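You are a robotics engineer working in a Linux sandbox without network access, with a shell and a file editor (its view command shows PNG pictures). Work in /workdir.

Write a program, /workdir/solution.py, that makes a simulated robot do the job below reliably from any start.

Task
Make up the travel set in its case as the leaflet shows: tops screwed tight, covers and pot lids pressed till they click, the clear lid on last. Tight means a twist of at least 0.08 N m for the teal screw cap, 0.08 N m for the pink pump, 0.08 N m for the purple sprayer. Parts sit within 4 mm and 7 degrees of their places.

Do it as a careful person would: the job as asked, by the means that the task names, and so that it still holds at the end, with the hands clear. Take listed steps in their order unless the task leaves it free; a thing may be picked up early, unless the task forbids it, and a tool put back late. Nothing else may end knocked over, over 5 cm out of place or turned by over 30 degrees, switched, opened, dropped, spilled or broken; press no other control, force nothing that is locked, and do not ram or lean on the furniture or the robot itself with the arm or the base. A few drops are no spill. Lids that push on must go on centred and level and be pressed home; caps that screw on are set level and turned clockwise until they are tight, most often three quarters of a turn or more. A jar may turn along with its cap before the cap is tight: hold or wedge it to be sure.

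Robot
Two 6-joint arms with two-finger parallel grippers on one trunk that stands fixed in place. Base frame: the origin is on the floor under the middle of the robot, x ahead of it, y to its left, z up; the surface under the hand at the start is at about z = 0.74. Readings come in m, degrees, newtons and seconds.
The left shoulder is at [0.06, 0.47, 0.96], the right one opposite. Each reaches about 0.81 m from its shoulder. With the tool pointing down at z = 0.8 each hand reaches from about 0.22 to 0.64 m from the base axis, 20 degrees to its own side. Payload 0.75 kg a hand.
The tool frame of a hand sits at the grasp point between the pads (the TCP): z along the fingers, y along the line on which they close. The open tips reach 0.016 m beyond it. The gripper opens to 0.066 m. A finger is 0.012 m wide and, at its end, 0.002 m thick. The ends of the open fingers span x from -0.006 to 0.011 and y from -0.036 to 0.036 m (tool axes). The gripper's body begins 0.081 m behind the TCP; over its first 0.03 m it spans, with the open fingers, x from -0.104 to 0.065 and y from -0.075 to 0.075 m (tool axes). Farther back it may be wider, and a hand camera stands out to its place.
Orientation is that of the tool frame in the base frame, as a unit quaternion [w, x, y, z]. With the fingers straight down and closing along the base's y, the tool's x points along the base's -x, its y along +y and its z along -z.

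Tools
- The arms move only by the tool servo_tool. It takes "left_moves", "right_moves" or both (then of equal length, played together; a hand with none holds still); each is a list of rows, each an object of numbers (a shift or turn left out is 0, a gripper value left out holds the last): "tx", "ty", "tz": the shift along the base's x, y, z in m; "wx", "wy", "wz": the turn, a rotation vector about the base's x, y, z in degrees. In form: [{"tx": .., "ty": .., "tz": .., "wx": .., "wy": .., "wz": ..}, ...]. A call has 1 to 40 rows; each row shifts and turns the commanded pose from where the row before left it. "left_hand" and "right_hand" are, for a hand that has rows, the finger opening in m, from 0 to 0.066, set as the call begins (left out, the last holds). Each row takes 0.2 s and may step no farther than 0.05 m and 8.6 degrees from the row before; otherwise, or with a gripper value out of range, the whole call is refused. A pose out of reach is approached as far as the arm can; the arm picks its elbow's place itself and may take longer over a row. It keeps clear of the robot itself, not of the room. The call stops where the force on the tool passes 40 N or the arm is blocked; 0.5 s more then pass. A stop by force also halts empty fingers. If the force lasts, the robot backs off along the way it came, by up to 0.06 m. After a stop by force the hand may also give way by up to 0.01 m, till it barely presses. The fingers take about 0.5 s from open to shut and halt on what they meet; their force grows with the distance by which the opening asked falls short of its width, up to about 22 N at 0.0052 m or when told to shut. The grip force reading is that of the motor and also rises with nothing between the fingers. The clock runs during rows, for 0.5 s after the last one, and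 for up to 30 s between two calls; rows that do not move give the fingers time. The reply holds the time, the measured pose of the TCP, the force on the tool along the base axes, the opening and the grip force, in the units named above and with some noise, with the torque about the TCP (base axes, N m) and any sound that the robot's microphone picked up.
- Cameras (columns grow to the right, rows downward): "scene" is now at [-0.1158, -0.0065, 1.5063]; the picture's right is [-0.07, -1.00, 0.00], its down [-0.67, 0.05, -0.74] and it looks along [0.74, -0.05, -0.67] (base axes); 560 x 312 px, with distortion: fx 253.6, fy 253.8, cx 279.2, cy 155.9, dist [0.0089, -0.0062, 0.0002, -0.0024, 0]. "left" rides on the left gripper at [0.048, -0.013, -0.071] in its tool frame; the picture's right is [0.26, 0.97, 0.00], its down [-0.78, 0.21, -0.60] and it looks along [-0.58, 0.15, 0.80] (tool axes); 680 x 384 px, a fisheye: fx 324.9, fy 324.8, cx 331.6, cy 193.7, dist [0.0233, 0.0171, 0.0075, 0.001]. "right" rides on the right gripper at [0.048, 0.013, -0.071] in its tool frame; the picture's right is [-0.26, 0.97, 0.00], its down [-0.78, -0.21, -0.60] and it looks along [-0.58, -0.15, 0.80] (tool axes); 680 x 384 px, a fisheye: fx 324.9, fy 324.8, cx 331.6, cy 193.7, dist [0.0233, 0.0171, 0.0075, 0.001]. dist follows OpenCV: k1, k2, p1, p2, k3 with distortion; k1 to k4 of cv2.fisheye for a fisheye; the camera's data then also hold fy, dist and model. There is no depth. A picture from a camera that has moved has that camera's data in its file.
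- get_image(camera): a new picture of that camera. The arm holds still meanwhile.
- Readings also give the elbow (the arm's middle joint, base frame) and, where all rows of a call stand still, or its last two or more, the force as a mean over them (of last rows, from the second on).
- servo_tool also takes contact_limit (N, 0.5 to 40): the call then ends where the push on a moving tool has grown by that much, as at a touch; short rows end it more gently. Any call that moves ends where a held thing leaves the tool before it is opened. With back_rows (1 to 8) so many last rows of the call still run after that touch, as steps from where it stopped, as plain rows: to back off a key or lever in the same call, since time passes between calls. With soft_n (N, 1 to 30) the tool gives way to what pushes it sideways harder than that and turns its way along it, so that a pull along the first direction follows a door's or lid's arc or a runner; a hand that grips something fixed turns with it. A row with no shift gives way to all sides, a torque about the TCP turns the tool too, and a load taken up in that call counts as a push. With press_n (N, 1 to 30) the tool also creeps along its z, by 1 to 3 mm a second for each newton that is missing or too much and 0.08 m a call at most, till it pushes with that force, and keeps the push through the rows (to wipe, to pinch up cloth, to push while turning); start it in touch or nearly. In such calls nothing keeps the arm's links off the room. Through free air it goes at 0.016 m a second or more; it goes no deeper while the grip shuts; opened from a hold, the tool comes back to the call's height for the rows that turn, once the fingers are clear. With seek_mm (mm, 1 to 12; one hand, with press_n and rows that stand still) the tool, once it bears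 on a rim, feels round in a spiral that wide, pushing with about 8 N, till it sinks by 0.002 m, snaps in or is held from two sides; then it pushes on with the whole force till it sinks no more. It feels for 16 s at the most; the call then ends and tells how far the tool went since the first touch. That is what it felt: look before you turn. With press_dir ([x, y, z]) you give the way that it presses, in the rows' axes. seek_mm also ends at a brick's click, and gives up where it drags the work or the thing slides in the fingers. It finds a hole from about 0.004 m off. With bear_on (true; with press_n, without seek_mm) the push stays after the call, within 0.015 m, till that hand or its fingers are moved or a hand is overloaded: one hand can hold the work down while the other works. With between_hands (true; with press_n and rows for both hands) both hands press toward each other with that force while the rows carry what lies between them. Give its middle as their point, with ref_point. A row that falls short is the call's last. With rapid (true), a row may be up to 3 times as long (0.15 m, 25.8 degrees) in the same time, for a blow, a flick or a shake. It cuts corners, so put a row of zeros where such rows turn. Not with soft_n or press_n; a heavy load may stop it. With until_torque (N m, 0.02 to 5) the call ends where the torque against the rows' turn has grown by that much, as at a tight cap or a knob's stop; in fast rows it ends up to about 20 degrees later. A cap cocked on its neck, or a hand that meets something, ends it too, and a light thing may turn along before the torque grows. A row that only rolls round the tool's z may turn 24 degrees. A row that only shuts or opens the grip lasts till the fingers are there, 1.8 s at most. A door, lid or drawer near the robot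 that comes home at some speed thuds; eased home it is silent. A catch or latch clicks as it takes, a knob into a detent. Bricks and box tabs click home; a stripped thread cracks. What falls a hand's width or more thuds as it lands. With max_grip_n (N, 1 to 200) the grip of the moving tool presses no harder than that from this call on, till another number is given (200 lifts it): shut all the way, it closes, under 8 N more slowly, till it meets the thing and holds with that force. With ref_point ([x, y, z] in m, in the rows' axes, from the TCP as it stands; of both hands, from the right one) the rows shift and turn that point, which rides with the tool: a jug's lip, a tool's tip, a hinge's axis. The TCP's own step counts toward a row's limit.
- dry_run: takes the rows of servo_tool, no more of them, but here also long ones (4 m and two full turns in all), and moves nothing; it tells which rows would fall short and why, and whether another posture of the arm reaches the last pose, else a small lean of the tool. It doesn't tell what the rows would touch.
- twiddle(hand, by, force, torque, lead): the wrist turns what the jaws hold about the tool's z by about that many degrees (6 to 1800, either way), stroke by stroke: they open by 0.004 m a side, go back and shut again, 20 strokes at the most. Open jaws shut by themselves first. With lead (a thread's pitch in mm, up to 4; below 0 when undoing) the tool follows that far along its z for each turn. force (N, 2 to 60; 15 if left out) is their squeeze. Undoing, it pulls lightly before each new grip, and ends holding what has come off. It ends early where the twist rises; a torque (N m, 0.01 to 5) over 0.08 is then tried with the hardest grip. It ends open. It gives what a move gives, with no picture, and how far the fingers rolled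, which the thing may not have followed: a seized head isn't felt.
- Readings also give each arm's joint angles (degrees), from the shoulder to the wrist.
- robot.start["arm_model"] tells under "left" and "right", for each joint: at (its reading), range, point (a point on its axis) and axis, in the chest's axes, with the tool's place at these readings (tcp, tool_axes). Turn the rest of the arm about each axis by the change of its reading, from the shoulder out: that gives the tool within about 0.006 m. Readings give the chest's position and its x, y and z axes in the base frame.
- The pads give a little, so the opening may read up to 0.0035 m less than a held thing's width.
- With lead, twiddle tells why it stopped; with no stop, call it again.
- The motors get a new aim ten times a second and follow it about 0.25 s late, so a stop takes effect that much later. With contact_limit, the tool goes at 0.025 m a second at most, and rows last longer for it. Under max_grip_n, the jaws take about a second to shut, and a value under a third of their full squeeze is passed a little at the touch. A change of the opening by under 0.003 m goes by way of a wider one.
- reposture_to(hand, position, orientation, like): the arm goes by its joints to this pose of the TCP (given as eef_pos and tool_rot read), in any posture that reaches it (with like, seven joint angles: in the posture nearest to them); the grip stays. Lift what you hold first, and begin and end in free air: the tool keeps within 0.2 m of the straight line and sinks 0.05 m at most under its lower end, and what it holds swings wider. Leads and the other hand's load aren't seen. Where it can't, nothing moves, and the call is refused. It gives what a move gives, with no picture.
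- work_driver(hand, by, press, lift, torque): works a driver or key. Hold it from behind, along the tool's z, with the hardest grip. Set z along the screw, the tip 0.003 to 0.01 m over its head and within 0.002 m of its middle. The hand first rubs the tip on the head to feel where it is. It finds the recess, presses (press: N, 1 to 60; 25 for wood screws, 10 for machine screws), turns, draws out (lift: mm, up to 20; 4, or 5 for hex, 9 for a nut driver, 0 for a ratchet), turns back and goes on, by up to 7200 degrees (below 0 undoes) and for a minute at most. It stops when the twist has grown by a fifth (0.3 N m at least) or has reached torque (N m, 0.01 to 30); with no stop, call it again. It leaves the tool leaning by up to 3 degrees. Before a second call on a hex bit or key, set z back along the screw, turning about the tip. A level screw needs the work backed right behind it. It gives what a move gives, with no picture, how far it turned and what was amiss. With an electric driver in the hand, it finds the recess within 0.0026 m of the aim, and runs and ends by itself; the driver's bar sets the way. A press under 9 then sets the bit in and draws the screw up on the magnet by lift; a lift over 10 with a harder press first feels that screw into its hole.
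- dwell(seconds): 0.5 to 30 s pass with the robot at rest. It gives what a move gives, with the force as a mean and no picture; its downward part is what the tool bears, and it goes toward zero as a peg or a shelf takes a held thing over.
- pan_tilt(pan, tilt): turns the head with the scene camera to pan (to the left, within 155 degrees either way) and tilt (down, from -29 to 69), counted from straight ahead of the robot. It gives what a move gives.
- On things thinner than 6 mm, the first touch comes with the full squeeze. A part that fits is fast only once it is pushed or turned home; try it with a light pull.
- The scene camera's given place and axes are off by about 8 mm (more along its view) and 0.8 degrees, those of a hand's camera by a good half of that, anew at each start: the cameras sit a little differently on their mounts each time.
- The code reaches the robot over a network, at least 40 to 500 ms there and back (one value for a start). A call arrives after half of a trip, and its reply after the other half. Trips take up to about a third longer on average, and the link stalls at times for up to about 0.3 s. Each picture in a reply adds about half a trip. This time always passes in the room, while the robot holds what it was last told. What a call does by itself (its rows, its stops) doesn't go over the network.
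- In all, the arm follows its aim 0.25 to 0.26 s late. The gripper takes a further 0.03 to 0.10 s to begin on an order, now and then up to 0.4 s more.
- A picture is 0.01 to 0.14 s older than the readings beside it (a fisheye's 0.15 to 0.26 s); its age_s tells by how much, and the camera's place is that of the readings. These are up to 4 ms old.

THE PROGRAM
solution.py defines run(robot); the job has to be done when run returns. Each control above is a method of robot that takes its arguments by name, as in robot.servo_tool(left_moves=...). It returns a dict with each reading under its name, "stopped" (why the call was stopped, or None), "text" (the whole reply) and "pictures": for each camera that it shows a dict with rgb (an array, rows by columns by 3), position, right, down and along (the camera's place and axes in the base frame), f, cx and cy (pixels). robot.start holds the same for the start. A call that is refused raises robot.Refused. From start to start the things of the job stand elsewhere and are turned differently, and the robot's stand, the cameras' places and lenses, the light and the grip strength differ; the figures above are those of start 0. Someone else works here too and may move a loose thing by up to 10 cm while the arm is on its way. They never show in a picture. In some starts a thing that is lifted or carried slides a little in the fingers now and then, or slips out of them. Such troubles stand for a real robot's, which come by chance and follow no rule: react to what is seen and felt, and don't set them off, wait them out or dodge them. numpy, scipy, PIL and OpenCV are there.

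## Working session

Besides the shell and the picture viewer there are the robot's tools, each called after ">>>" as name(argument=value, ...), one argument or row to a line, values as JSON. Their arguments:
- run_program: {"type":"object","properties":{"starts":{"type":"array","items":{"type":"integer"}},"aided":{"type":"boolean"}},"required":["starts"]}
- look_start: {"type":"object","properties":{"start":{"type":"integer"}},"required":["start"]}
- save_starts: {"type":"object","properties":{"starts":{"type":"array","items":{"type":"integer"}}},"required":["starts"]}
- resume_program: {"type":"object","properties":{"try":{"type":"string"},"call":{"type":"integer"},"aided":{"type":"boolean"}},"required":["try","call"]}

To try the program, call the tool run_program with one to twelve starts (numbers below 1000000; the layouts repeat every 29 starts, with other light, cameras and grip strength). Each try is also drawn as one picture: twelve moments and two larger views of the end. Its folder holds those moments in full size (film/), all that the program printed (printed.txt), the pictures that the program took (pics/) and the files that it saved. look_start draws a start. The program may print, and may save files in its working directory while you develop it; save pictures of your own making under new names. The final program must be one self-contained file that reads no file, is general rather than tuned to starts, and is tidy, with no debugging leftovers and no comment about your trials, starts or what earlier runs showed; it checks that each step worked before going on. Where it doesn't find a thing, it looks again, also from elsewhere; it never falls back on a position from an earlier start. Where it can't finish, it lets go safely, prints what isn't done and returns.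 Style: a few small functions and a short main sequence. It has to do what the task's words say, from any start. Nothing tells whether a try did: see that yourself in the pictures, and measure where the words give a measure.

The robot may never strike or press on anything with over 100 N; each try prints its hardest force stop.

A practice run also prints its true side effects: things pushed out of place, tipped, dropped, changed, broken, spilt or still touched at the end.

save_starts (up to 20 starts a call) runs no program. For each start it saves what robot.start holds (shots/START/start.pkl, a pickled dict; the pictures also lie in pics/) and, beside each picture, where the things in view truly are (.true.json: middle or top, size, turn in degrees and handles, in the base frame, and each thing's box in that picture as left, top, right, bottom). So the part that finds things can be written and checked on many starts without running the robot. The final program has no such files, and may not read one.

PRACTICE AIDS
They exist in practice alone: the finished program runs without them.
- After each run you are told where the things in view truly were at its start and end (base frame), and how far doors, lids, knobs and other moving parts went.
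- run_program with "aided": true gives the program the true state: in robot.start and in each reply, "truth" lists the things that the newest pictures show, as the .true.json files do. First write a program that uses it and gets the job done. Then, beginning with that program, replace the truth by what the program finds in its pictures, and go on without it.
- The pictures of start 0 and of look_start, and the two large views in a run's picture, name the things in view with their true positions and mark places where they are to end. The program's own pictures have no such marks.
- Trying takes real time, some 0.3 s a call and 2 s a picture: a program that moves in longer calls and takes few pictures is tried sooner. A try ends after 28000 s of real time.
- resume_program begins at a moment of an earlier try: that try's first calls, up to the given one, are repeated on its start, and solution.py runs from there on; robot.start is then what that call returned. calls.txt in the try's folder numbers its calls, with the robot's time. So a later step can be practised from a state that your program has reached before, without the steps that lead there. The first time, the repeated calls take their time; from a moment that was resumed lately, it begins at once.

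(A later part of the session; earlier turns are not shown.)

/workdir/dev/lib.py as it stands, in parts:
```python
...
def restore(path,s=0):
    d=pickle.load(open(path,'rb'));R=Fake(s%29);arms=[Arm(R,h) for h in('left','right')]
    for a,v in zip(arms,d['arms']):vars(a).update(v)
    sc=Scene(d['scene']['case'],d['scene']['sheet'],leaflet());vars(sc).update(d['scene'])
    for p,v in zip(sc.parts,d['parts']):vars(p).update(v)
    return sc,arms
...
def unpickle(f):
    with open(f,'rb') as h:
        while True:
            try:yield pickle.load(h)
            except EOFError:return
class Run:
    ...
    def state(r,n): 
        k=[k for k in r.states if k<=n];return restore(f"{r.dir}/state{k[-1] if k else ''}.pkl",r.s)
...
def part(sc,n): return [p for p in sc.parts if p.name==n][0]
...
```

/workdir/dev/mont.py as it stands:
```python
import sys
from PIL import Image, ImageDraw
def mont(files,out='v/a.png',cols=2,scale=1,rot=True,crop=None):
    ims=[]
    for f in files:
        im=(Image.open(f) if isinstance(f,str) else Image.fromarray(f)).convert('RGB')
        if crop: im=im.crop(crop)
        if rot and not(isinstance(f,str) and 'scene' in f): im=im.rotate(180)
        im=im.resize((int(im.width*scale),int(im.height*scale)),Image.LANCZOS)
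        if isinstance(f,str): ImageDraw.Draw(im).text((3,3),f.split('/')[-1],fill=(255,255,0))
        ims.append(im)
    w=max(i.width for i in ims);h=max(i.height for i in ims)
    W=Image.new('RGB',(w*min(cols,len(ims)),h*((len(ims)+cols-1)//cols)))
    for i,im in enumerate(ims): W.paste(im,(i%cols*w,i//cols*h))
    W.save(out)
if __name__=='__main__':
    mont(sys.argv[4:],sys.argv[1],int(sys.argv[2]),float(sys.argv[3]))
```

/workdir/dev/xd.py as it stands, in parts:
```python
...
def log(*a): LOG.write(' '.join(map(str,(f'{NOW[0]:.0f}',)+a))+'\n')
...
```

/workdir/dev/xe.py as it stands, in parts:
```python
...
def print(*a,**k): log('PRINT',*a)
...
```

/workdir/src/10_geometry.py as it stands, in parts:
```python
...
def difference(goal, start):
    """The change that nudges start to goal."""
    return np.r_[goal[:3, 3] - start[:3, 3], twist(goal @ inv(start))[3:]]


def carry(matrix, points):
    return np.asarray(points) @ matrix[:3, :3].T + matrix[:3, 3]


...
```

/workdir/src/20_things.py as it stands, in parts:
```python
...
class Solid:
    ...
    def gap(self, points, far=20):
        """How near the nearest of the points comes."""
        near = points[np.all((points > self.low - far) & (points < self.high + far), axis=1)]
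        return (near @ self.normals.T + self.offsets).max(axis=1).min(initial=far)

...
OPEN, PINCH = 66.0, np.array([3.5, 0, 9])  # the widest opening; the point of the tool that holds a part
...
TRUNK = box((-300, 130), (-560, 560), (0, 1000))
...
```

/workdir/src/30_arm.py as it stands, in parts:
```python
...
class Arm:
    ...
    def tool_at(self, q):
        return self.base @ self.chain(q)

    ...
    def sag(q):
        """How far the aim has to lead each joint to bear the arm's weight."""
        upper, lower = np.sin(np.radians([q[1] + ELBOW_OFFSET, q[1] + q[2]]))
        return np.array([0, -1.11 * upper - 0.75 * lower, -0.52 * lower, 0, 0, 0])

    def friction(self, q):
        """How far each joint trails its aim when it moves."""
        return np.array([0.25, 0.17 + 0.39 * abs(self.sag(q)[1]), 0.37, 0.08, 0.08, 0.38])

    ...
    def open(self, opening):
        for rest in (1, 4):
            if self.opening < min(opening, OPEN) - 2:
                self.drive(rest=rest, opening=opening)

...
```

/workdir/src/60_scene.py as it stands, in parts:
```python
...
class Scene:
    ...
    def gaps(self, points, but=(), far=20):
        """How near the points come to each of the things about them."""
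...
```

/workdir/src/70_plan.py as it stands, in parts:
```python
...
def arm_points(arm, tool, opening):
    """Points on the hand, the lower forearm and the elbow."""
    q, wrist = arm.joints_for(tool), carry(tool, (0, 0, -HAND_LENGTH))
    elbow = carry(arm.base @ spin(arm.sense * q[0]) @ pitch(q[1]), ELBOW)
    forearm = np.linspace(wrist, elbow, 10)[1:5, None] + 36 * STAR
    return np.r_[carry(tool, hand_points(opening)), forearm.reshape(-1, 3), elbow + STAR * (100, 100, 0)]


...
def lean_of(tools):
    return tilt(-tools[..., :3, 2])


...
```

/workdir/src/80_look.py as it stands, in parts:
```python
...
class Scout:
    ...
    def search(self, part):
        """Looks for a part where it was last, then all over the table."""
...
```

```bash
cd /workdir && cat > dev/k4.py <<'E'
exec(open('dev/lib.py').read())
pat,name,t0,t1=sys.argv[1],sys.argv[2],float(sys.argv[3]),float(sys.argv[4])
r=Run(pat);n=max(int(l.split()[-1]) for l in open(r.dir+'/log.txt') if ' == ' in l and int(l.split()[0])<=t0);sc,arms=r.state(n);p=part(sc,name)
for d in unpickle(r.dir+'/drives.pkl'):
    if t0<=d['t']<=t1:
        a=arms[d['side']=='right'];T=a.tool_at(d['reading']+a.offsets);G=a.tool_at(d['goal']+a.offsets);k=d['calls'][-1] if d['calls'] else {}
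        by=[b for b in d['by'] if b not in('move','mv','g','glide')][0];P=arm_points(a,T,38)
        print(f"{d['t']:.0f}",by,(carry(T,PINCH)-p.place[:3,3]).round(1),'g',(carry(G,PINCH)-p.place[:3,3]).round(1),round(lean_of(T)),k.get(a.side+'_hand',''),f'gap {sc.gaps(P,[p]).min():.0f} trunk {TRUNK.gap(P):.0f}')
E
python dev/k4.py 042_start15 'teal screw cap' 422 433; python dev/k4.py 042_start17 'purple sprayer' 855 870; python dev/k4.py 042_start16 'purple sprayer' 739 748
cat > dev/k5.py <<'E'
import re,glob,sys,numpy as np,collections
np.set_printoptions(precision=1,suppress=True)
R=collections.defaultdict(list)
for d in sorted(sum((glob.glob('runs/'+a) for a in sys.argv[1:]),[])):
    cur=None;e=None
    for l in open(d+'/log.txt'):
        m=re.search(r'pick (.*) ([LR])\d+b? a(-?\d+)',l)
        if m:cur=[d[5:],m[1],m[2],int(m[3]),[],0];R[m[1].split(' ',1)[1]].append(cur)
        if 'check_hold' in l:m=re.search(r'ERR \[(.*?)\]',l);e=np.array(m[1].split(),float) if m else None
        if 'sight_seat' in l and e is not None:cur[4].append(e-np.array(re.search(r'\[(.*?)\]',l)[1].split(),float)[:3]);e=None
        if 'sink False' in l:cur[5]+=1
for k,v in R.items():
    for s in'LR':
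        A=np.array([np.mean(c[4],0) for c in v if c[4] and c[2]==s])
        if len(A):print(k,s,len(A),A.mean(0),A.std(0),end='   ')
    print()
    for c in v:
        if c[5]>1:print('     ',c[:4],np.mean(c[4],0),c[5])
E
python dev/k5.py '038*' '040*' '042*'
```

```text
422 shut_on [-1.5  0.5 11.4] g [-1.6  1.2 10.9] 30 0.0 gap 7 trunk 20
424 screw [-3.4  1.  14.3] g [-3.4  1.  14.3] 30  gap 9 trunk 20
424 screw [-1.7 -0.2 10.8] g [-3.4  1.  14.3] 30  gap 6 trunk 20
426 open [-3.8  0.4  0.9] g [-3.4  1.  14.3] 29 0.042 gap 0 trunk 20
428 screw [-0.9  0.5  1.3] g [-0.8 -0.2 14.3] 29  gap -1 trunk 20
429 screw [-3.6  0.3 11.7] g [-3.   0.4 14.2] 30 0.042 gap 7 trunk 20
430 shut_on [-3.5  0.9 12.7] g [-3.3  0.3 13.1] 30 0.0 gap 8 trunk 20
432 shut_on [-3.7  1.3 13.2] g [-3.3  0.3 13.1] 30 0.0 gap 7 trunk 20
433 open [-4.3  0.1 13.6] g [-3.3  0.3 13.1] 30 0.051199999999999996 gap 8 trunk 20
856 screw [ 2.4  2.6 19.3] g [-0.6  0.2 13.7] 30  gap 7 trunk 20
857 screw [ 2.2  1.9 20.1] g [ 2.4  2.6 19.3] 31  gap 7 trunk 20
858 open [ 1.9  2.4 20.1] g [ 2.4  2.6 19.3] 31 0.042 gap 7 trunk 20
863 screw [ 0.2 -0.1 14. ] g [-0.  0. 14.] 30  gap 10 trunk 20
865 screw [ 4.3  2.6 13.5] g [ 6.7  3.9 13.7] 30 0.042 gap 5 trunk 20
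866 settle [11.4  7.3 33.6] g [ 7.1  4.1 13.7] 31  gap 9 trunk 20
868 shut_on [11.   7.  31.6] g [ 7.1  4.1 13.7] 31 0.0 gap 7 trunk 20
869 shut_on [11.   7.  31.7] g [ 7.1  4.1 13.7] 31 0.0 gap 7 trunk 20
870 open [11.1  6.9 31.7] g [ 7.1  4.1 13.7] 31 0.0303 gap 7 trunk 20
740 travel [66.  14.  68.3] g [66.2 14.7 68.9] 40 0.066 gap 20 trunk 20
742 pick [50.5 16.9 20.4] g [49.  18.1 19.2] 56 0.038 gap 2 trunk 20
744 pick [42.  14.1 17.3] g [28.3 14.1  5.5] 55 0.038 gap 2 trunk 20
746 pick [41.5  8.  14.8] g [11.9 11.  -5.5] 54  gap 2 trunk 20
747 shut_on [41.3  7.7 15. ] g [11.9 11.  -5.5] 54 0.0 gap 1 trunk 20
748 shut_on [40.9  7.7 15.1] g [11.9 11.  -5.5] 54 0.0 gap 2 trunk 20
bottle L 37 [ 0.5 -0.2 -0.6] [1.  0.5 0.7]   bottle R 11 [-0.   0.7 -0.4] [0.5 0.8 0.7]   
      ['040_start6', 'pink bottle', 'L', -50] [ 5.7 -0.4  1.1] 6
      ['042_start21', 'purple bottle', 'L', -10] [-0.5  0.9 -2.2] 2
screw cap L 11 [ 0.4 -0.1 -0.9] [0.4 0.6 0.1]   screw cap R 5 [ 0.6  1.2 -0.3] [0.7 0.5 0.3]   
      ['042_start19', 'teal screw cap', 'R', 40] [ 1.8  2.1 -0.9] 5
pump L 5 [ 0.4  0.3 -0.6] [0.6 0.3 0.5]   pump R 10 [ 0.3  0.8 -0.2] [0.4 0.6 0.7]   
sprayer L 3 [ 1.   0.2 -0.4] [0.6 0.4 1.1]   sprayer R 12 [ 0.8  0.5 -0.1] [0.8 0.8 0.9]   
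cover L 5 [ 0.5 -0.7 -0.3] [0.3 0.4 0.4]   cover R 25 [ 0.5  0.6 -0.4] [0.5 0.6 0.4]   
      ['038_start1', 'pink cover', 'R', 30] [0.8 0.7 0. ] 6
pot L 24 [ 0.9  0.1 -1.1] [0.9 0.5 0.5]   pot R 6 [ 1.5  0.7 -0.9] [0.4 0.2 0.4]   
pot lid L 10 [ 0.1  0.1 -1.4] [0.5 0.2 0.3]   pot lid R 20 [ 0.3  0.5 -1.1] [0.8 0.5 0.5]   
lid L 15 [ 0.3 -0.  -1.1] [0.5 0.4 0.3]   
```

```bash
cd /workdir && cat > /tmp/t.py <<'E'
exec(open('dev/lib.py').read())
np.set_printoptions(precision=1)
for pat,t0,t1 in(('042_start17',850,870),('042_start15',415,433)):
    r=Run(pat);sc,arms=r.state(0)
    for e in unpickle(r.dir+'/drives.pkl'):
        if t0<=e['t']<=t1:
            a=arms[e['side']=='right'];rows=[x for c in e['calls'] for x in c[a.side+'_moves']];by=[b for b in e['by'] if b not in('move','mv','g')][0]
            print(f"{e['t']:.1f} {by[:5]}{len(rows)}",np.array([1000*sum(x[k] for x in rows) for k in('tx','ty','tz')]),'q',e['reading'],'aim-q',(e['aim']-e['reading']).round(1),e['trail'][:3],(e['stopped'] or '')[:20])
E
python /tmp/t.py | sed -E 's/ +/ /g'; dev/L 042_start17 835 876 200
```

```text
851.4 shut_1 [0. 0. 0.] q [ 34.3 60.4 35.3 30.8 73.3 -76. ] aim-q [ 0.1 -1.7 0.3 -0. -0. -0.3] [0. 0. 0.] 
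856.2 screw21 [-10.5 5.5 -18.3] q [ 52.1 58.1 40.1 -28.9 69.4 80.1] aim-q [ 0.3 0.6 -1.9 0.6 1.8 -0.8] [ 1. 1. -1.] 
857.0 screw1 [ 4.6 3.4 27.4] q [ 52.1 57.2 41.9 -29.3 68.2 81.2] aim-q [ 0.2 -1.7 -1.9 0.3 1.1 -0.7] [ 0.8 -1. 1. ] 
858.0 open1 [0. 0. 0.] q [ 52.1 57.2 41.9 -29.1 68.1 81.2] aim-q [ 0.2 -1.7 -1.9 0.1 1.2 -0.7] [ 0.8 -1. 1. ] 
863.4 screw24 [ 7.6 -11.8 -17.7] q [ 34.5 60.7 35.8 30.2 73.5 -76.2] aim-q [-0.2 -1.1 -0.5 0.2 -0.2 -0.9] [-1. 1. -1.] 
864.8 glide2 [ 6.3 3.7 -0.1] q [ 34.3 66.5 24.4 29.9 79.8 -75.1] aim-q [-0.3 0. -2.8 0. 0.5 0.2] [-1. 1. -1.] 
865.7 settl2 [0.2 3.2 8. ] q [ 34.3 66. 21.8 29.9 80. -75.3] aim-q [-0. -0.8 1. -0. -0.5 -0.5] [0. 0. 0.] 
867.5 shut_1 [0. 0. 0.] q [ 34.3 66. 22.2 29.8 79.8 -75.6] aim-q [-0. -0.8 0.6 0. -0.3 -0.2] [0. 0. 0.] 
868.9 shut_4 [0. 0. 0.] q [ 34.3 66. 22.2 29.8 79.8 -75.6] aim-q [-0. -0.8 0.6 0. -0.3 -0.2] [0. 0. 0.] 
869.9 open1 [0. 0. 0.] q [ 34.3 66. 22.2 29.8 79.8 -75.6] aim-q [-0. -0.8 0.6 0. -0.3 -0.2] [0. 0. 0.] 
415.5 screw27 [-4.9 -6.4 -9.4] q [ 49.9 58.8 39.7 -31.1 78.5 89.4] aim-q [ 0.4 -0.4 -2. 0.1 0.6 0.4] [ 1. 1. -1.] 
416.8 glide2 [-0.6 -1.2 0.3] q [ 50. 59.1 39. -31.1 78.8 89.4] aim-q [ 0.4 -0.6 -1.4 0.1 0.3 0.5] [ 1. 1. -1.] 
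417.9 settl2 [1.5 0.9 6.6] q [ 50. 59.1 38.7 -30.5 78.7 89.7] aim-q [ 0.1 -1.7 -0.5 -0.2 0.2 -0.6] [0. 0. 0.] 
418.9 settl2 [-0.2 0.9 0.1] q [ 50. 59.2 38.4 -30.6 79.4 89. ] aim-q [ 0.1 -1.7 -0.2 -0.2 -0.3 0.8] [0. 0. 0.] 
419.8 glide1 [ 0.4 -0.2 -8.7] q [ 50. 59.1 38.5 -30.5 78.7 89.6] aim-q [ 0.1 -0.5 -0.8 -0.3 0.3 0.3] [-0. 1. -1.] 
420.6 glide1 [-0. 1.1 12.5] q [ 50. 59.1 38.7 -30.7 78.9 89.7] aim-q [ 0. -2.7 0.9 -0.3 -0.7 0.5] [-0.2 -1. 1. ] 
422.1 shut_1 [0. 0. 0.] q [ 50. 59. 39.7 -30.7 78.2 90.1] aim-q [ 0. -2.6 -0.1 -0.3 -0. 0.1] [-0.2 -1. 1. ] 
423.6 screw24 [ 1. 6.5 -23.5] q [ 49.4 51. 54.8 -30.9 65. 80.9] aim-q [ 0. -2.6 -0.1 -0.3 0. 0.2] [-1. 1. -1.] stopped in row 3 (le
424.5 screw1 [ 1.5 1.5 -14. ] q [ 49.5 52. 53.6 -31. 65.4 81. ] aim-q [-0.3 -1.9 0.3 0.1 -0.3 -0.5] [-1. 1. -1.] 
425.5 open1 [0. 0. 0.] q [ 49.4 53. 53.4 -30.5 65.5 80.6] aim-q [-0.2 -2.8 0.6 -0.4 -0.4 -0.1] [-1. 1. -1.] 
427.8 screw5 [-1.3 -5.4 0.8] q [ 49.9 61.6 36.3 -30.3 80.1 89.7] aim-q [ 0.4 -3.2 1.4 -0.7 -0.9 0.2] [ 1. 1. -1.] 
429.3 glide3 [-2.1 0.2 27.1] q [ 50.3 59.5 38.7 -31. 79.5 91. ] aim-q [ 0.2 -2.5 -0.9 -0.1 0.7 0.4] [ 1. -1. 1.] 
430.2 shut_1 [0. 0. 0.] q [ 50.3 59.5 38.6 -31.2 79.7 91. ] aim-q [ 0.2 -2.5 -0.5 0.1 0.2 0.4] [ 1. -1. 1.] 
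431.6 shut_4 [0. 0. 0.] q [ 50.3 59.4 38.7 -31.3 79.8 91. ] aim-q [ 0.2 -2.5 -0.6 0.2 0.1 0.4] [ 1. -1. 1.] 
432.7 open1 [0. 0. 0.] q [ 50.5 59.4 38.7 -31.3 79.8 91. ] aim-q [ 0.1 -2.5 -0.5 0.2 0.2 0.4] [ 1. -1. 1.] 
839 stroke [0 -1 -0.9 0.5 0.7 -126.2] w24.3
847 sight_seat [0 0 0 0 0 0] 0.41/100 0.00/0
856 stroke [-0.3 0.4 -1.9 1.6 2.2 -125.5] w24.9
863 sight_seat [6.7 3.9 -0.3 0.1 0.1 2] 0.94/221 0.68/45
869 recover 
872 find_case_again 
876 PRINT A setback with the purple sprayer: the purple sprayer does not screw on.
876 == purple sprayer call 613
```

```bash
cd /workdir && cat > /tmp/t.py <<'E'
exec(open('dev/lib.py').read())
np.set_printoptions(precision=1)
X=[]
for d in sorted(glob.glob('runs/04[012]*')):
    sc,arms=restore(sorted(glob.glob(d+'/state*.pkl'))[0],int(d.split('start')[1]));D=list(unpickle(d+'/drives.pkl'))
    for i,e in enumerate(D[:-4]):
        if e['stopped'] and 'torque' in e['stopped']:
            a=arms[e['side']=='right'];C=a.chain;k=3 if 'release' not in D[i+3]['by'] else 4;f=D[i+k];b=D[i-1]
            true=difference(C(e['aim']),C(e['reading']))+difference(C(f['reading']+a.sag(f['reading'])+a.friction(f['reading'])*f['trail']),C(f['aim']))
            rows=e['calls'][0][a.side+'_moves'];n=int(re.search(r'row (\d+)',e['stopped'])[1]);before=difference(C(b['aim']),C(b['reading']))
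            X.append([true[2],before[2],difference(C(e['reading']+a.sag(e['reading'])),C(e['reading']))[2],before[2]+1000*sum(r['tz'] for r in rows[:n]),n,k,*true[[0,1,5]],*before[[0,1,5]]])
X=np.array(X);print(len(X));print(X[::4,:6].T)
for j in(1,2,3):print(j,(X[:,0]-X[:,j]).mean(),(X[:,0]-X[:,j]).std())
print(np.linalg.lstsq(np.c_[X[:,1:4],X[:,5]-3.5],X[:,0])[0].round(2).tolist(),X[:,6:9].std(0),(X[:,6:9]-X[:,9:]).std(0),X[:,6:9].mean(0))
E
python /tmp/t.py
```

```text
87
[[18.4 18.  14.7 18.6 15.8 19.4 17.4 16.9 16.8 17.6 18.3 18.9 14.3 14.5 13.9 20.1 16.1 16.2 15.5 20.4 15.5 16.2]
 [14.6 17.7 10.6 26.4 19.3 31.1 20.1 14.6 25.8 28.3 24.2 15.5 26.4 20.2 26.8 15.3 24.3 29.5 26.  17.  24.  24.5]
 [21.6 23.4 18.3 21.2 21.7 22.4 23.4 21.  22.6 21.7 20.2 21.3 21.2 22.2 19.6 23.1 21.6 23.1 20.4 23.4 16.9 18.4]
 [ 7.5 18.9  5.8  8.9 20.  23.4 18.7 21.6 19.1 21.2  9.4 27.6 21.2 20.3 20.3 22.4 23.8 18.6 13.9 23.4  4.3 19. ]
 [24.   4.   4.   3.   4.   5.   4.   9.   4.   3.  21.  18.   4.   4.   7.   3.   4.   3.   6.   4.   4.   5. ]
 [ 3.   4.   4.   3.   4.   4.   4.   4.   4.   4.   3.   3.   4.   4.   4.   4.   4.   3.   3.   4.   4.   4. ]]
1 -4.316756495201822 5.4820270106051305
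2 -4.130966096806127 1.693814369477052
3 0.15012587500298447 7.299050580211988
[-0.0, 0.88, -0.09, -0.19] [1.  2.6 0.3] [1.8 1.7 0.3] [ 3.1 -2.1  0.2]
```

```bash
cd /workdir; ls; wc -l src/*; cat dev/mk; cat src/30_arm.py
```

```text
data
dev
pics
runs
shots
solution.py
src
start0
tru.py
v
  104 src/10_geometry.py
  303 src/20_things.py
  202 src/30_arm.py
  225 src/40_view.py
  111 src/50_calibrate.py
  278 src/60_scene.py
  270 src/70_plan.py
  101 src/80_look.py
  269 src/85_work.py
   13 src/90_main.py
 1876 total
#!/bin/bash
# mk [verbose] [resume tuple] [stop lambda]
cd /workdir; (cat src/*.py; echo; echo "VERBOSE=${1:-1};RESUME=${2:-None};STOP=${3:-None}"; cat dev/xd.py dev/xe.py) > solution.py; python -c "import runpy,os;os.chdir('/tmp');runpy.run_path('/workdir/solution.py')"
# ---------------------------------------------------------------- the arms

ELBOW, FOREARM, HAND_LENGTH = np.array([59.55, 0, 300]), 300.0, 199.75
UPPER_ARM, ELBOW_OFFSET = norm(ELBOW), tilt(ELBOW)
REACH = 595
JOINT_LOW = np.array([-100, -60, 32, -130, 12, -168])
JOINT_HIGH = np.array([100, 69, 150, 130, 121, 168])
STIFFNESS = np.radians([43, 300, 300, 150, 150, 10.4])  # N m per degree
DOWN = pitch(180)


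def hand_pose(place, bearing, lean=0, roll=0):
    """Fingers down, their tips then swung out by lean toward the bearing."""
    return pose(place, (0, 0, bearing)) @ pitch(180 - lean) @ spin(roll)


class Arm:
    """One arm with its camera. Joint angles and poses are true ones unless named as read."""

    def __init__(self, robot, side):
        self.robot, self.side = robot, side
        self.sense = -1 if side == "left" else 1
        start = robot.start
        self.shoulder = np.round(1000 * np.add(start["chest position"], start["arm_model"][side]["point"][1]))
        self.base, self.offsets, self.balance = pose(self.shoulder), np.zeros(6), 1
        self.rest, self.clicked = hand_pose((300, self.shoulder[1], 1040), 0), False
        self.note(start)
        self.mount = inv(self.read_tool(self.reading)) @ camera_pose(start["pictures"][side])
        self.trail, self.goal, self.loaded = np.zeros(6), self.joints, self.joints
        self.aim = self.unchain(pose(self.chain(self.reading)[:3, 3] + (0, 0, 10)) @ DOWN)

    def chain(self, q):
        """The tool's pose from the shoulder."""
        elbow = spin(self.sense * q[0]) @ pitch(q[1]) @ pose(ELBOW, (0, q[2], 0))
        wrist = elbow @ pose((0, 0, FOREARM), (0, 0, self.sense * q[3])) @ pitch(q[4])
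        return wrist @ pose((0, 0, HAND_LENGTH), (0, 0, self.sense * q[5]))

    def unchain(self, tools):
        """Joint angles for one or more poses from the shoulder; the arm is straight if it is too far."""
        wrist = tools[..., :3, 3] - HAND_LENGTH * tools[..., :3, 2]
        span = np.clip(norm(wrist, axis=-1), 10, UPPER_ARM + FOREARM - 0.01)
        lift = np.degrees(np.arccos((UPPER_ARM ** 2 + span ** 2 - FOREARM ** 2) / (2 * UPPER_ARM * span)))
        bend = np.degrees(np.arccos((span ** 2 - UPPER_ARM ** 2 - FOREARM ** 2) / (2 * UPPER_ARM * FOREARM)))
        upper, lower = tilt(wrist) - lift - ELBOW_OFFSET, bend + ELBOW_OFFSET
        forearm = Rotation.from_euler("ZY", np.stack([heading(wrist), upper + lower], axis=-1), degrees=True)
        rest = forearm.inv().as_matrix() @ tools[..., :3, :3]
        return np.stack([self.sense * heading(wrist), upper, lower, self.sense * heading(rest[..., 2]),
                         tilt(rest[..., 2]), self.sense * heading(rest[..., 2, :] * (-1, 1, 1))], axis=-1)

    def tool_at(self, q):
        return self.base @ self.chain(q)

    def joints_for(self, tool):
        return self.unchain(inv(self.base) @ tool)

    def read_tool(self, reading):
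        return pose(self.shoulder) @ self.chain(reading)

    @property
    def joints(self):
        return self.reading + self.offsets

    @property
    def tool(self):
        return self.tool_at(self.joints)

    @staticmethod
    def sag(q):
        """How far the aim has to lead each joint to bear the arm's weight."""
        upper, lower = np.sin(np.radians([q[1] + ELBOW_OFFSET, q[1] + q[2]]))
        return np.array([0, -1.11 * upper - 0.75 * lower, -0.52 * lower, 0, 0, 0])

    def friction(self, q):
        """How far each joint trails its aim when it moves."""
        return np.array([0.25, 0.17 + 0.39 * abs(self.sag(q)[1]), 0.37, 0.08, 0.08, 0.38])

    def jacobian(self, q, point=(0, 0, 0)):
        """Shift and turn of a point of the tool (columns) for a degree of each joint (rows)."""
        here = self.tool_at(q) @ pose(point)
        return np.array([difference(self.tool_at(q + step) @ pose(point), here) for step in np.eye(6) / 100]) * 100

    def note(self, reply):
        rounded, place = np.delete(reply[self.side + "_joint angles"], 2), 1000 * np.array(reply[self.side + "_eef_pos"])
        self.reading = rounded + solve(lambda x: (self.read_tool(rounded + x)[:3, 3] - place) / 0.1, [0.03] * 6, rounds=1)[0]
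        self.opening = 1000 * reply[self.side + "_grip_width"]
        self.clicked |= bool(re.search(r"heard:.*(snap|click)", reply["text"]))
        self.stopped = reply["stopped"] or ""

    def rows_to(self, aim, pace):
        """Rows that take the aim there along a straight line of the joints."""
        count = 1
        while True:
            tools = [self.read_tool(q) for q in np.linspace(self.aim, aim, count + 1)]
            steps = np.array([difference(b, a) for a, b in zip(tools, tools[1:])])
            excess = max(norm(steps[:, :3], axis=1).max() / pace, norm(steps[:, 3:], axis=1).max() / 8.4)
            if excess <= 1:
                self.aim = aim
                return list(steps / [1000, 1000, 1000, 1, 1, 1])
            count = max(count + 1, int(count * excess))

    def drive(self, aims=(), pace=48, opening=None, rest=0, **options):
        """Runs through the aims at so many mm a row, then stands still for so many rows."""
        lead = difference(self.chain(self.aim), self.chain(self.reading))
        steps = [step for aim in aims for step in self.rows_to(aim, pace)] + [np.zeros(6)] * rest
        rows = [dict(zip(("tx", "ty", "tz", "wx", "wy", "wz"), map(float, step))) for step in steps]
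        if opening is not None:
            options[self.side + "_hand"] = min(opening, OPEN) / 1000
        for start in range(0, len(rows), 40):
            try:
                self.note(self.robot.servo_tool(**{self.side + "_moves": rows[start:start + 40]}, **options))
            except self.robot.Refused as refusal:
                self.stopped = f"a move was refused: {refusal}"
            if self.stopped:
                self.aim = self.unchain(nudged(self.chain(self.reading), lead))
                self.goal = self.loaded = self.joints
                if "until_torque" not in options:
                    raise Trouble(self.stopped)
                return

    def move(self, *path, push=0, **options):
        """Goes through the joint angles, leading each by what weight, friction and a push downward take."""
        aims = []
        for q in np.clip(path, JOINT_LOW - (20, 20, 20, 40, 20, 3), JOINT_HIGH + (20, 1.5, 20, 40, 2, 3)):
            loaded = q - push * np.degrees(self.jacobian(q)[:, 2]) / 1000 / STIFFNESS if push else q
            self.trail = np.clip(self.trail + 8 * (loaded - self.loaded), -1, 1)
            self.goal, self.loaded = q, loaded
            aims.append(loaded - self.offsets + self.sag(q) + self.friction(q) * self.trail)
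        self.drive(aims, **options)

    def line(self, start, end, step=20):
        change = difference(end, start)
        count = int(max(norm(change[:3]) / step, norm(change[3:]) / 7)) + 1
        return [self.joints_for(nudged(start, change * (k + 1) / count)) for k in range(count)]

    def glide(self, tool, step=12, **options):
        """Goes straight to a pose."""
        self.move(*self.line(self.tool_at(self.goal), tool, step), **options)

    def lowered(self, depth):
        """The pose last asked for, but this far under where the tool is."""
        tool = self.tool_at(self.goal)
        return rise(self.tool[2, 3] - depth - tool[2, 3]) @ tool

    def open(self, opening):
        for rest in (1, 4):
            if self.opening < min(opening, OPEN) - 2:
                self.drive(rest=rest, opening=opening)

    def shut_on(self, width, force=200):
        """Tells whether the fingers have met something of about that width."""
        for rest in (1, 4):
            self.drive(rest=rest, opening=0, max_grip_n=force)
            if abs(self.opening + 1.5 - width) < min(4, 0.45 * width):
                return True
        return False

    def wrist_step(self, point, shift):
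        """The turn of the wrist that shifts a point of the tool sideways. The wrist has the least friction."""
        slopes = self.jacobian(self.goal, point)[3:] * (1, 1, 0.3, 0.3, 0.3, 1)
        return np.r_[0, 0, 0, np.linalg.lstsq(slopes.T, np.r_[shift[:2], 0, 0, 0, 0])[0]]

    def settle(self, tool, point, tolerance):
        """Brings a point of the tool to its place, but does not force it. A wag of the hand frees the joints."""
        for wag in (1.5, -1.5, 1.5, -1.5, 1.5):
            error, goal = carry(tool, point) - carry(self.tool, point), self.tool_at(self.goal)
            if norm(np.minimum(carry(goal, point) + 0.8 * error - carry(tool, point), (np.inf, np.inf, 0))) > 8:
                break
            if norm(error) > 2.8 or error[2] < -1.5:
                self.glide(pose(0.8 * error) @ goal)
            elif norm(error[:2]) > tolerance:
                self.trail[:3] = 0
                q = self.goal + self.wrist_step(point, 0.6 * error)
                self.move(q + (0, 0, 0, 0, 0, wag), q)

    def reckon_aim(self):
        """The robot does not tell its aim, and stops change it: in free air it follows from the readings."""
        error = difference(self.chain(self.reading + self.sag(self.joints) + self.friction(self.joints) * self.trail),
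                           self.chain(self.aim))
        trust = np.clip(max(norm(error[:3]) / 6, norm(error[3:]) / 2), 0.4, 1)
        change = self.unchain(nudged(self.chain(self.aim), trust * error)) - self.aim
        self.aim, self.goal, self.loaded = self.aim + change, self.goal + change, self.loaded + change

    def raised(self, tool, height):
        """The pose so much higher, drawn in as far as the arm's reach demands."""
        wrist = carry(rise(height) @ tool, (0, 0, -HAND_LENGTH)) - self.base[:3, 3]
        spare = np.sqrt(max(REACH ** 2 - wrist[2] ** 2, 0)) - norm(wrist[:2])
        return pose(min(spare, 0) * unit(wrist * (1, 1, 0))) @ rise(height) @ tool

    def strain(self, tools):
        """How awkward one or more poses are for the arm; inf if out of its range."""
        q = self.joints_for(tools)
        excess = [(58 - q[..., 2]) / 10, (28 - q[..., 4]) / 8, (abs(q[..., 3]) - 70) / 30, (abs(q[..., 5]) - 120) / 50]
        return np.where(np.all((q > JOINT_LOW) & (q < JOINT_HIGH), axis=-1), np.maximum(excess, 0).sum(axis=0), np.inf)

    def look(self):
        picture = self.robot.get_image(camera=self.side)["pictures"][self.side]
        view = View(picture, self.tool @ self.mount, self.balance)
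        for piece in finger_pieces(self.opening):
            view.hidden |= view.cover(carry(self.tool, piece), 2)
        return view
```

```bash
cd /workdir; cat src/85_work.py src/90_main.py
```

```text
# ---------------------------------------------------------------- handling the parts

TIGHT, THREAD = 0.08, 720  # the twist at which a top is tight (N m), and about how far it turns till then


class Packer(Scout):
    """Carries the parts to their seats and fastens them."""

    def refit(self, part, views):
        """Updates a resting part's pose, or gives it up if it is not there any more."""
        fit = surest(lambda reaches: self.scene.fit_resting(part, views, part.place, reaches))
        newest = self.scene.fit(part, views[-1:], fit.place, [1] * 6, (4, 3))
        if any(each.share < 0.6 and each.sought > 25 for each in (fit, newest)):
            part.lose()
            raise Trouble(f"the {part.name} is not where it was")
        if fit.count > 25:
            part.place = fit.place

    def pick(self, transfer):
        part, arm, hold, views = transfer.part, transfer.arm, transfer.hold, []
        if abs(part.place[2, 2]) < 0.999 or transfer.cost > AWKWARD:
            side = unit((part.place @ hold)[:3, 1] * (1, 1, 0))
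            with suppress(Trouble):
                self.look_at(part.middle, np.copysign(150, side @ (arm.shoulder - part.middle)) * side + (0, 0, 160), [arm])
                views.append(arm.look())
        self.travel(arm, part.place @ hold @ rise(-90), opening=OPEN, rest=2)
        views.append(arm.look())
        self.refit(part, views)
        near = part.place @ hold @ rise(-45)
        roomy = self.scene.gaps(arm_points(arm, near, OPEN), [part]).min() > 6
        arm.glide(near, step=25, opening=OPEN if roomy else transfer.grip.opening, rest=2)
        views.append(arm.look())
        self.refit(part, views)
        arm.glide(part.place @ hold @ rise(-20), opening=transfer.grip.opening)
        arm.reckon_aim()
        arm.glide(part.place @ hold, step=7)
        arm.settle(part.place @ hold, PINCH, 1.2)
        miss = twist(pose(-PINCH) @ inv(arm.tool) @ part.place @ hold @ pose(PINCH)) * (1, 0, 1, 0, 1, 0)  # the pads undo the rest
        self.held = pose(PINCH + miss[:3], miss[3:]) @ pose(-PINCH) @ inv(hold)
        if not arm.shut_on(transfer.grip.width):
            raise Trouble(f"the fingers have missed the {part.name}")
        self.load = part
        in_case = CASE_BODIES[0].gap(local(self.scene.case, part.middle[None]) * (1, 1, 0)) < 1
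        arm.glide(arm.raised(arm.tool_at(arm.goal), 25 + in_case * part.kind.lead))

    def check_hold(self):
        """Measures how the load sits in the fingers, if the picture tells. Returns the picture."""
        arm, part, view = self.arm, self.load, self.arm.look()
        spread = (1, 0.3, 1, 0.3, 2 if part.kind in (BOTTLE, PUMP, CLEAR_LID) else 0.5, 0.3)
        fit = surest(lambda reaches: self.scene.fit(part, [view], arm.tool @ self.held, spread, reaches, arm.tool @ pose(PINCH)))
        if fit.share > 0.35 and fit.count > 20:
            self.held = inv(arm.tool) @ fit.place
        part.place = arm.tool @ self.held
        return view

    def release(self, opening):
        arm = self.arm
        arm.move(arm.joints)
        arm.open(opening)
        if self.load:
            self.load.place, self.load = arm.tool @ self.held, None
        arm.glide(arm.tool_at(arm.goal) @ rise(-30))
        arm.glide(arm.tool_at(arm.goal) @ rise(-30), step=15, opening=OPEN, rest=2)

    def set_down(self, place, opening):
        arm = self.arm
        self.travel(arm, rise(25) @ place @ inv(self.held), rest=2)
        with suppress(Trouble):
            self.check_hold()
        arm.glide(rise(4) @ place @ inv(self.held))
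        arm.glide(rise(-1) @ place @ inv(self.held), pace=3)
        self.release(opening)

    def sight_seat(self, part, view):
        """The part's seat as this picture has it."""
        scene, base = self.scene, part.base
        fit = scene.fit_case(view, scene.case, (3, 3, 1, 0.3, 0.3, 2), (10, 6, 3, 2))
        case = fit.place if fit.share > 0.6 and fit.count > 40 else scene.case
        if base:
            fit = scene.fit(base, [view], case @ base.seat, (1, 1, 0.3, 0.3, 0.3, 0.5), (6, 3, 3))
            if fit.share > 0.6 and fit.count > 25:
                case = fit.place @ inv(base.seat)
        return case @ part.seat

    def sink(self, tool, point, narrows, end):
        """Lowers the load till it bears, or the tool is at the end's height over the pose. Returns that height.

        A point of the tool is steered to its place, and by little steps through the height of the narrows."""
        arm, lag, error = self.arm, 0, carry(tool, point) - carry(self.arm.tool, point)
        while -error[2] > end + 1 and lag < 6:
            height = -error[2]
            step = 1.4 if norm(error[:2]) < 0.8 else 0.5
            if not narrows - 3 < height < narrows + 5:
                step = min(7 - lag, height - (narrows + 4 if height > narrows else end))
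            steering = arm.wrist_step(point, 0.5 * error) * (height > self.load.kind.entry - 3)
            arm.move(arm.joints_for(rise(-step) @ arm.tool_at(arm.goal)) + steering, pace=4)
            error = carry(tool, point) - carry(arm.tool, point)
            lag = max(0, lag + step - 1.5 * (height + error[2]))
        return -error[2]

    def insert(self, part, turn):
        """Lowers the load into or onto its seat, turned so on it. Tells whether it went."""
        arm, kind = self.arm, part.kind
        seat, above = self.scene.case @ part.seat, max(kind.lead + 5, kind.entry + 10)
        self.travel(arm, rise(above + 4) @ seat @ turn @ inv(self.held) @ rise(-25), rest=2)
        tool = self.sight_seat(part, self.check_hold()) @ turn @ inv(self.held)
        arm.glide(rise(above) @ tool, rest=2)
        arm.reckon_aim()
        if kind.lead > kind.entry:
            tip = carry(self.held, (0, 0, kind.corners[:, 2].min()))
            arm.settle(rise(above) @ tool, tip, 1.5)
            if self.sink(tool, tip, kind.lead, kind.entry + 9) > kind.entry + 13:
                return False
            arm.drive(rest=1)
        tool = self.sight_seat(part, self.check_hold()) @ turn @ inv(self.held)
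        arm.glide(rise(kind.entry + 5) @ tool)
        arm.settle(rise(kind.entry + 5) @ tool, self.held[:3, 3], 1)
        return self.sink(tool, self.held[:3, 3], kind.entry, kind.slack) < (kind.entry + kind.slack) / 2

    def press(self):
        """Pushes down, harder and harder, till there is a click."""
        arm = self.arm
        for push in (10, 18, 24, 30):
            if not arm.clicked:
                arm.move(arm.joints_for(arm.lowered(0)), push=push)
        return arm.clicked

    def seat(self, transfer):
        part, arm, turn = self.load, self.arm, inv(self.scene.case @ self.load.seat) @ transfer.goal
        arm.clicked = False
        for shift in ((0, 0, 0), (0, 0, 0), (1.5, 0, 0), (-1.5, 0, 0), (0, 1.5, 0), (0, -1.5, 0)):
            if self.insert(part, pose(shift) @ turn) and (part.kind not in (COVER, POT_LID) or self.press()):
                break
            arm.glide(rise(part.kind.lead + 8) @ transfer.goal @ inv(self.held))
        else:
            raise Trouble(f"the {part.name} does not go into its place")
        part.place, part.seated, part.fast = self.scene.case @ part.seat, True, part.kind not in (CAP, PUMP)
        self.load = None
        self.release(transfer.grip.opening)
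        self.confirm(part)

    def confirm(self, part):
        """Checks that the part shows on its seat, and from all sides if the first picture leaves a doubt."""
        def sits(views):
            place = seen_on_seat(self.scene, part, views)
            return place is not None and norm(difference(place, part.place)[3:]) < 9

        if part.kind is BOTTLE:
            self.look_at(part.middle, part.place[:3, :3] @ (130, 0, 170))
        if not sits([self.arm.look()]):
            self.find_case_again()
            if not sits(self.look_round(part.middle, heading(part.place[:, 0]))):
                part.lose()
                raise Trouble(f"the {part.name} does not sit as it should")

    def screw(self, part):
        """Turns a top clockwise, stroke by stroke, till it again and again resists with more than the twist asked for."""
        arm, holds = plan_stroke(self.scene, self.arms, part)
        self.travel(arm, part.place @ holds[0] @ rise(-45), opening=OPEN, rest=2)
        resisted = 0
        while not part.fast:
            centre = self.sight_seat(part, arm.look())
            path = arm.joints_for(centre @ holds)
            arm.glide(centre @ holds[0], opening=42, rest=1)
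            arm.reckon_aim()
            arm.settle(centre @ holds[0], PINCH, 1)
            overdue = part.turned > 1.25 * THREAD
            if part.turned > 4 * THREAD or not arm.shut_on(26, force=200 if overdue else 16):
                raise Trouble(f"the {part.name} does not screw on")
            start, way = arm.tool, np.linspace(path[0], path[3], 10) if resisted else path
            arm.move(*(way[1:] + arm.goal - way[0]), push=8 if overdue else 4, until_torque=1.25 * TIGHT)
            stroke = -difference(arm.tool, start)[5]
            resisted = resisted * (stroke < 25) + 1 if "torque" in arm.stopped else 0
            part.turned += stroke
            part.fast = resisted >= (2 if part.turned > 0.9 * THREAD else 5)
            if not part.fast:
                arm.move(arm.joints)
                arm.open(42)
                arm.move(*path[np.abs(path - arm.joints).max(axis=1).argmin()::-1], rest=2)
                arm.reckon_aim()
        self.release(42)

    def find_case_again(self):
        """Notes where the case is now; it is loose."""
        scene = self.scene
        for offset in ((-60, 0, 270), (-30, 0, 340), (-200, 0, 340)):
            self.look_at(scene.case[:3, 3], offset)
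            view = self.arm.look()
            for guess in (scene.case, rough_fit(view, scene.case, CASE_EDGES[::3], view.whiteness, 30), spot_case(view)[1]):
                fit = scene.fit_case(view, guess, (10, 10, 10, 3, 3, 5), (6, 4, 3, 2))
                if fit.share > 0.6 and fit.count > 100:
                    return scene.move_case(fit.place)
        raise Trouble("the case is not to be seen")

    def recover(self, transfer=None, source=None):
        """Frees the hand after a mishap, and puts back what it still holds."""
        arm = self.arm
        with suppress(Trouble):
            if self.load and arm.shut_on(transfer.grip.width):
                self.set_down(source, transfer.grip.opening)
        if self.load:
            self.load.place, self.load = arm.tool @ self.held, None
        with suppress(Trouble):
            arm.open(arm.opening + 12)
        arm.glide(arm.raised(arm.tool, 50))

    def carry_out(self, transfer):
        part, source = transfer.part, transfer.part.place
        try:
            self.pick(transfer)
            if transfer.final:
                self.seat(transfer)
            else:
                self.set_down(transfer.goal, transfer.grip.opening)
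        except Trouble:
            if part.place is not None:
                part.failures += (self.arm.tool,)
                self.recover(transfer, source)
                if not part.seated:
                    part.lose()
                self.find_case_again()
            raise

    def advance(self, part):
        """Does the next thing that the part needs."""
        for lost in self.scene.missing:
            self.search(lost)
        if part.seated:
            try:
                self.screw(part)
            except Trouble:
                self.recover()
                raise
            finally:
                self.find_case_again()
        elif transfer := plan_step(self.scene, self.arms, part):
            self.carry_out(transfer)
        else:
            part.lose()
            raise Trouble(f"there is no way to take hold of the {part.name}")

    def make_room(self):
        """Fetches the parts from behind the case while it is still empty."""
        for part in self.scene.parts[1:]:
            with suppress(Trouble):
                for _ in range(2):
                    transfer = part.place is not None and plan_rescue(self.scene, self.arms, part)
                    if not transfer:
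                        break
                    self.carry_out(transfer)

    def fit_in(self, part):
        steps = itertools.count()
        while not part.fast:
            if next(steps) > 14:
                raise Trouble(f"the {part.name} could not be fitted")
            try:
                self.advance(part)
            except Trouble as trouble:
                print(f"A setback with the {part.name}: {trouble}.")

    def stand_down(self):
        """Takes the hand clear of the work."""
        for _ in range(3):
            with suppress(Trouble):
                self.withdraw()
                return self.arm.open(OPEN)


def run(robot):
    parts = leaflet()
    packer = Packer(robot, parts)
    try:
        packer.get_bearings()
        packer.make_room()
        for part in parts:
            packer.fit_in(part)
        print("The travel set is made up.")
    except Trouble as trouble:
        print(f"Stopped, since {trouble}. Not done: {', '.join(part.name for part in parts if not part.fast)}.")
    if packer.scene:
        packer.stand_down()
```

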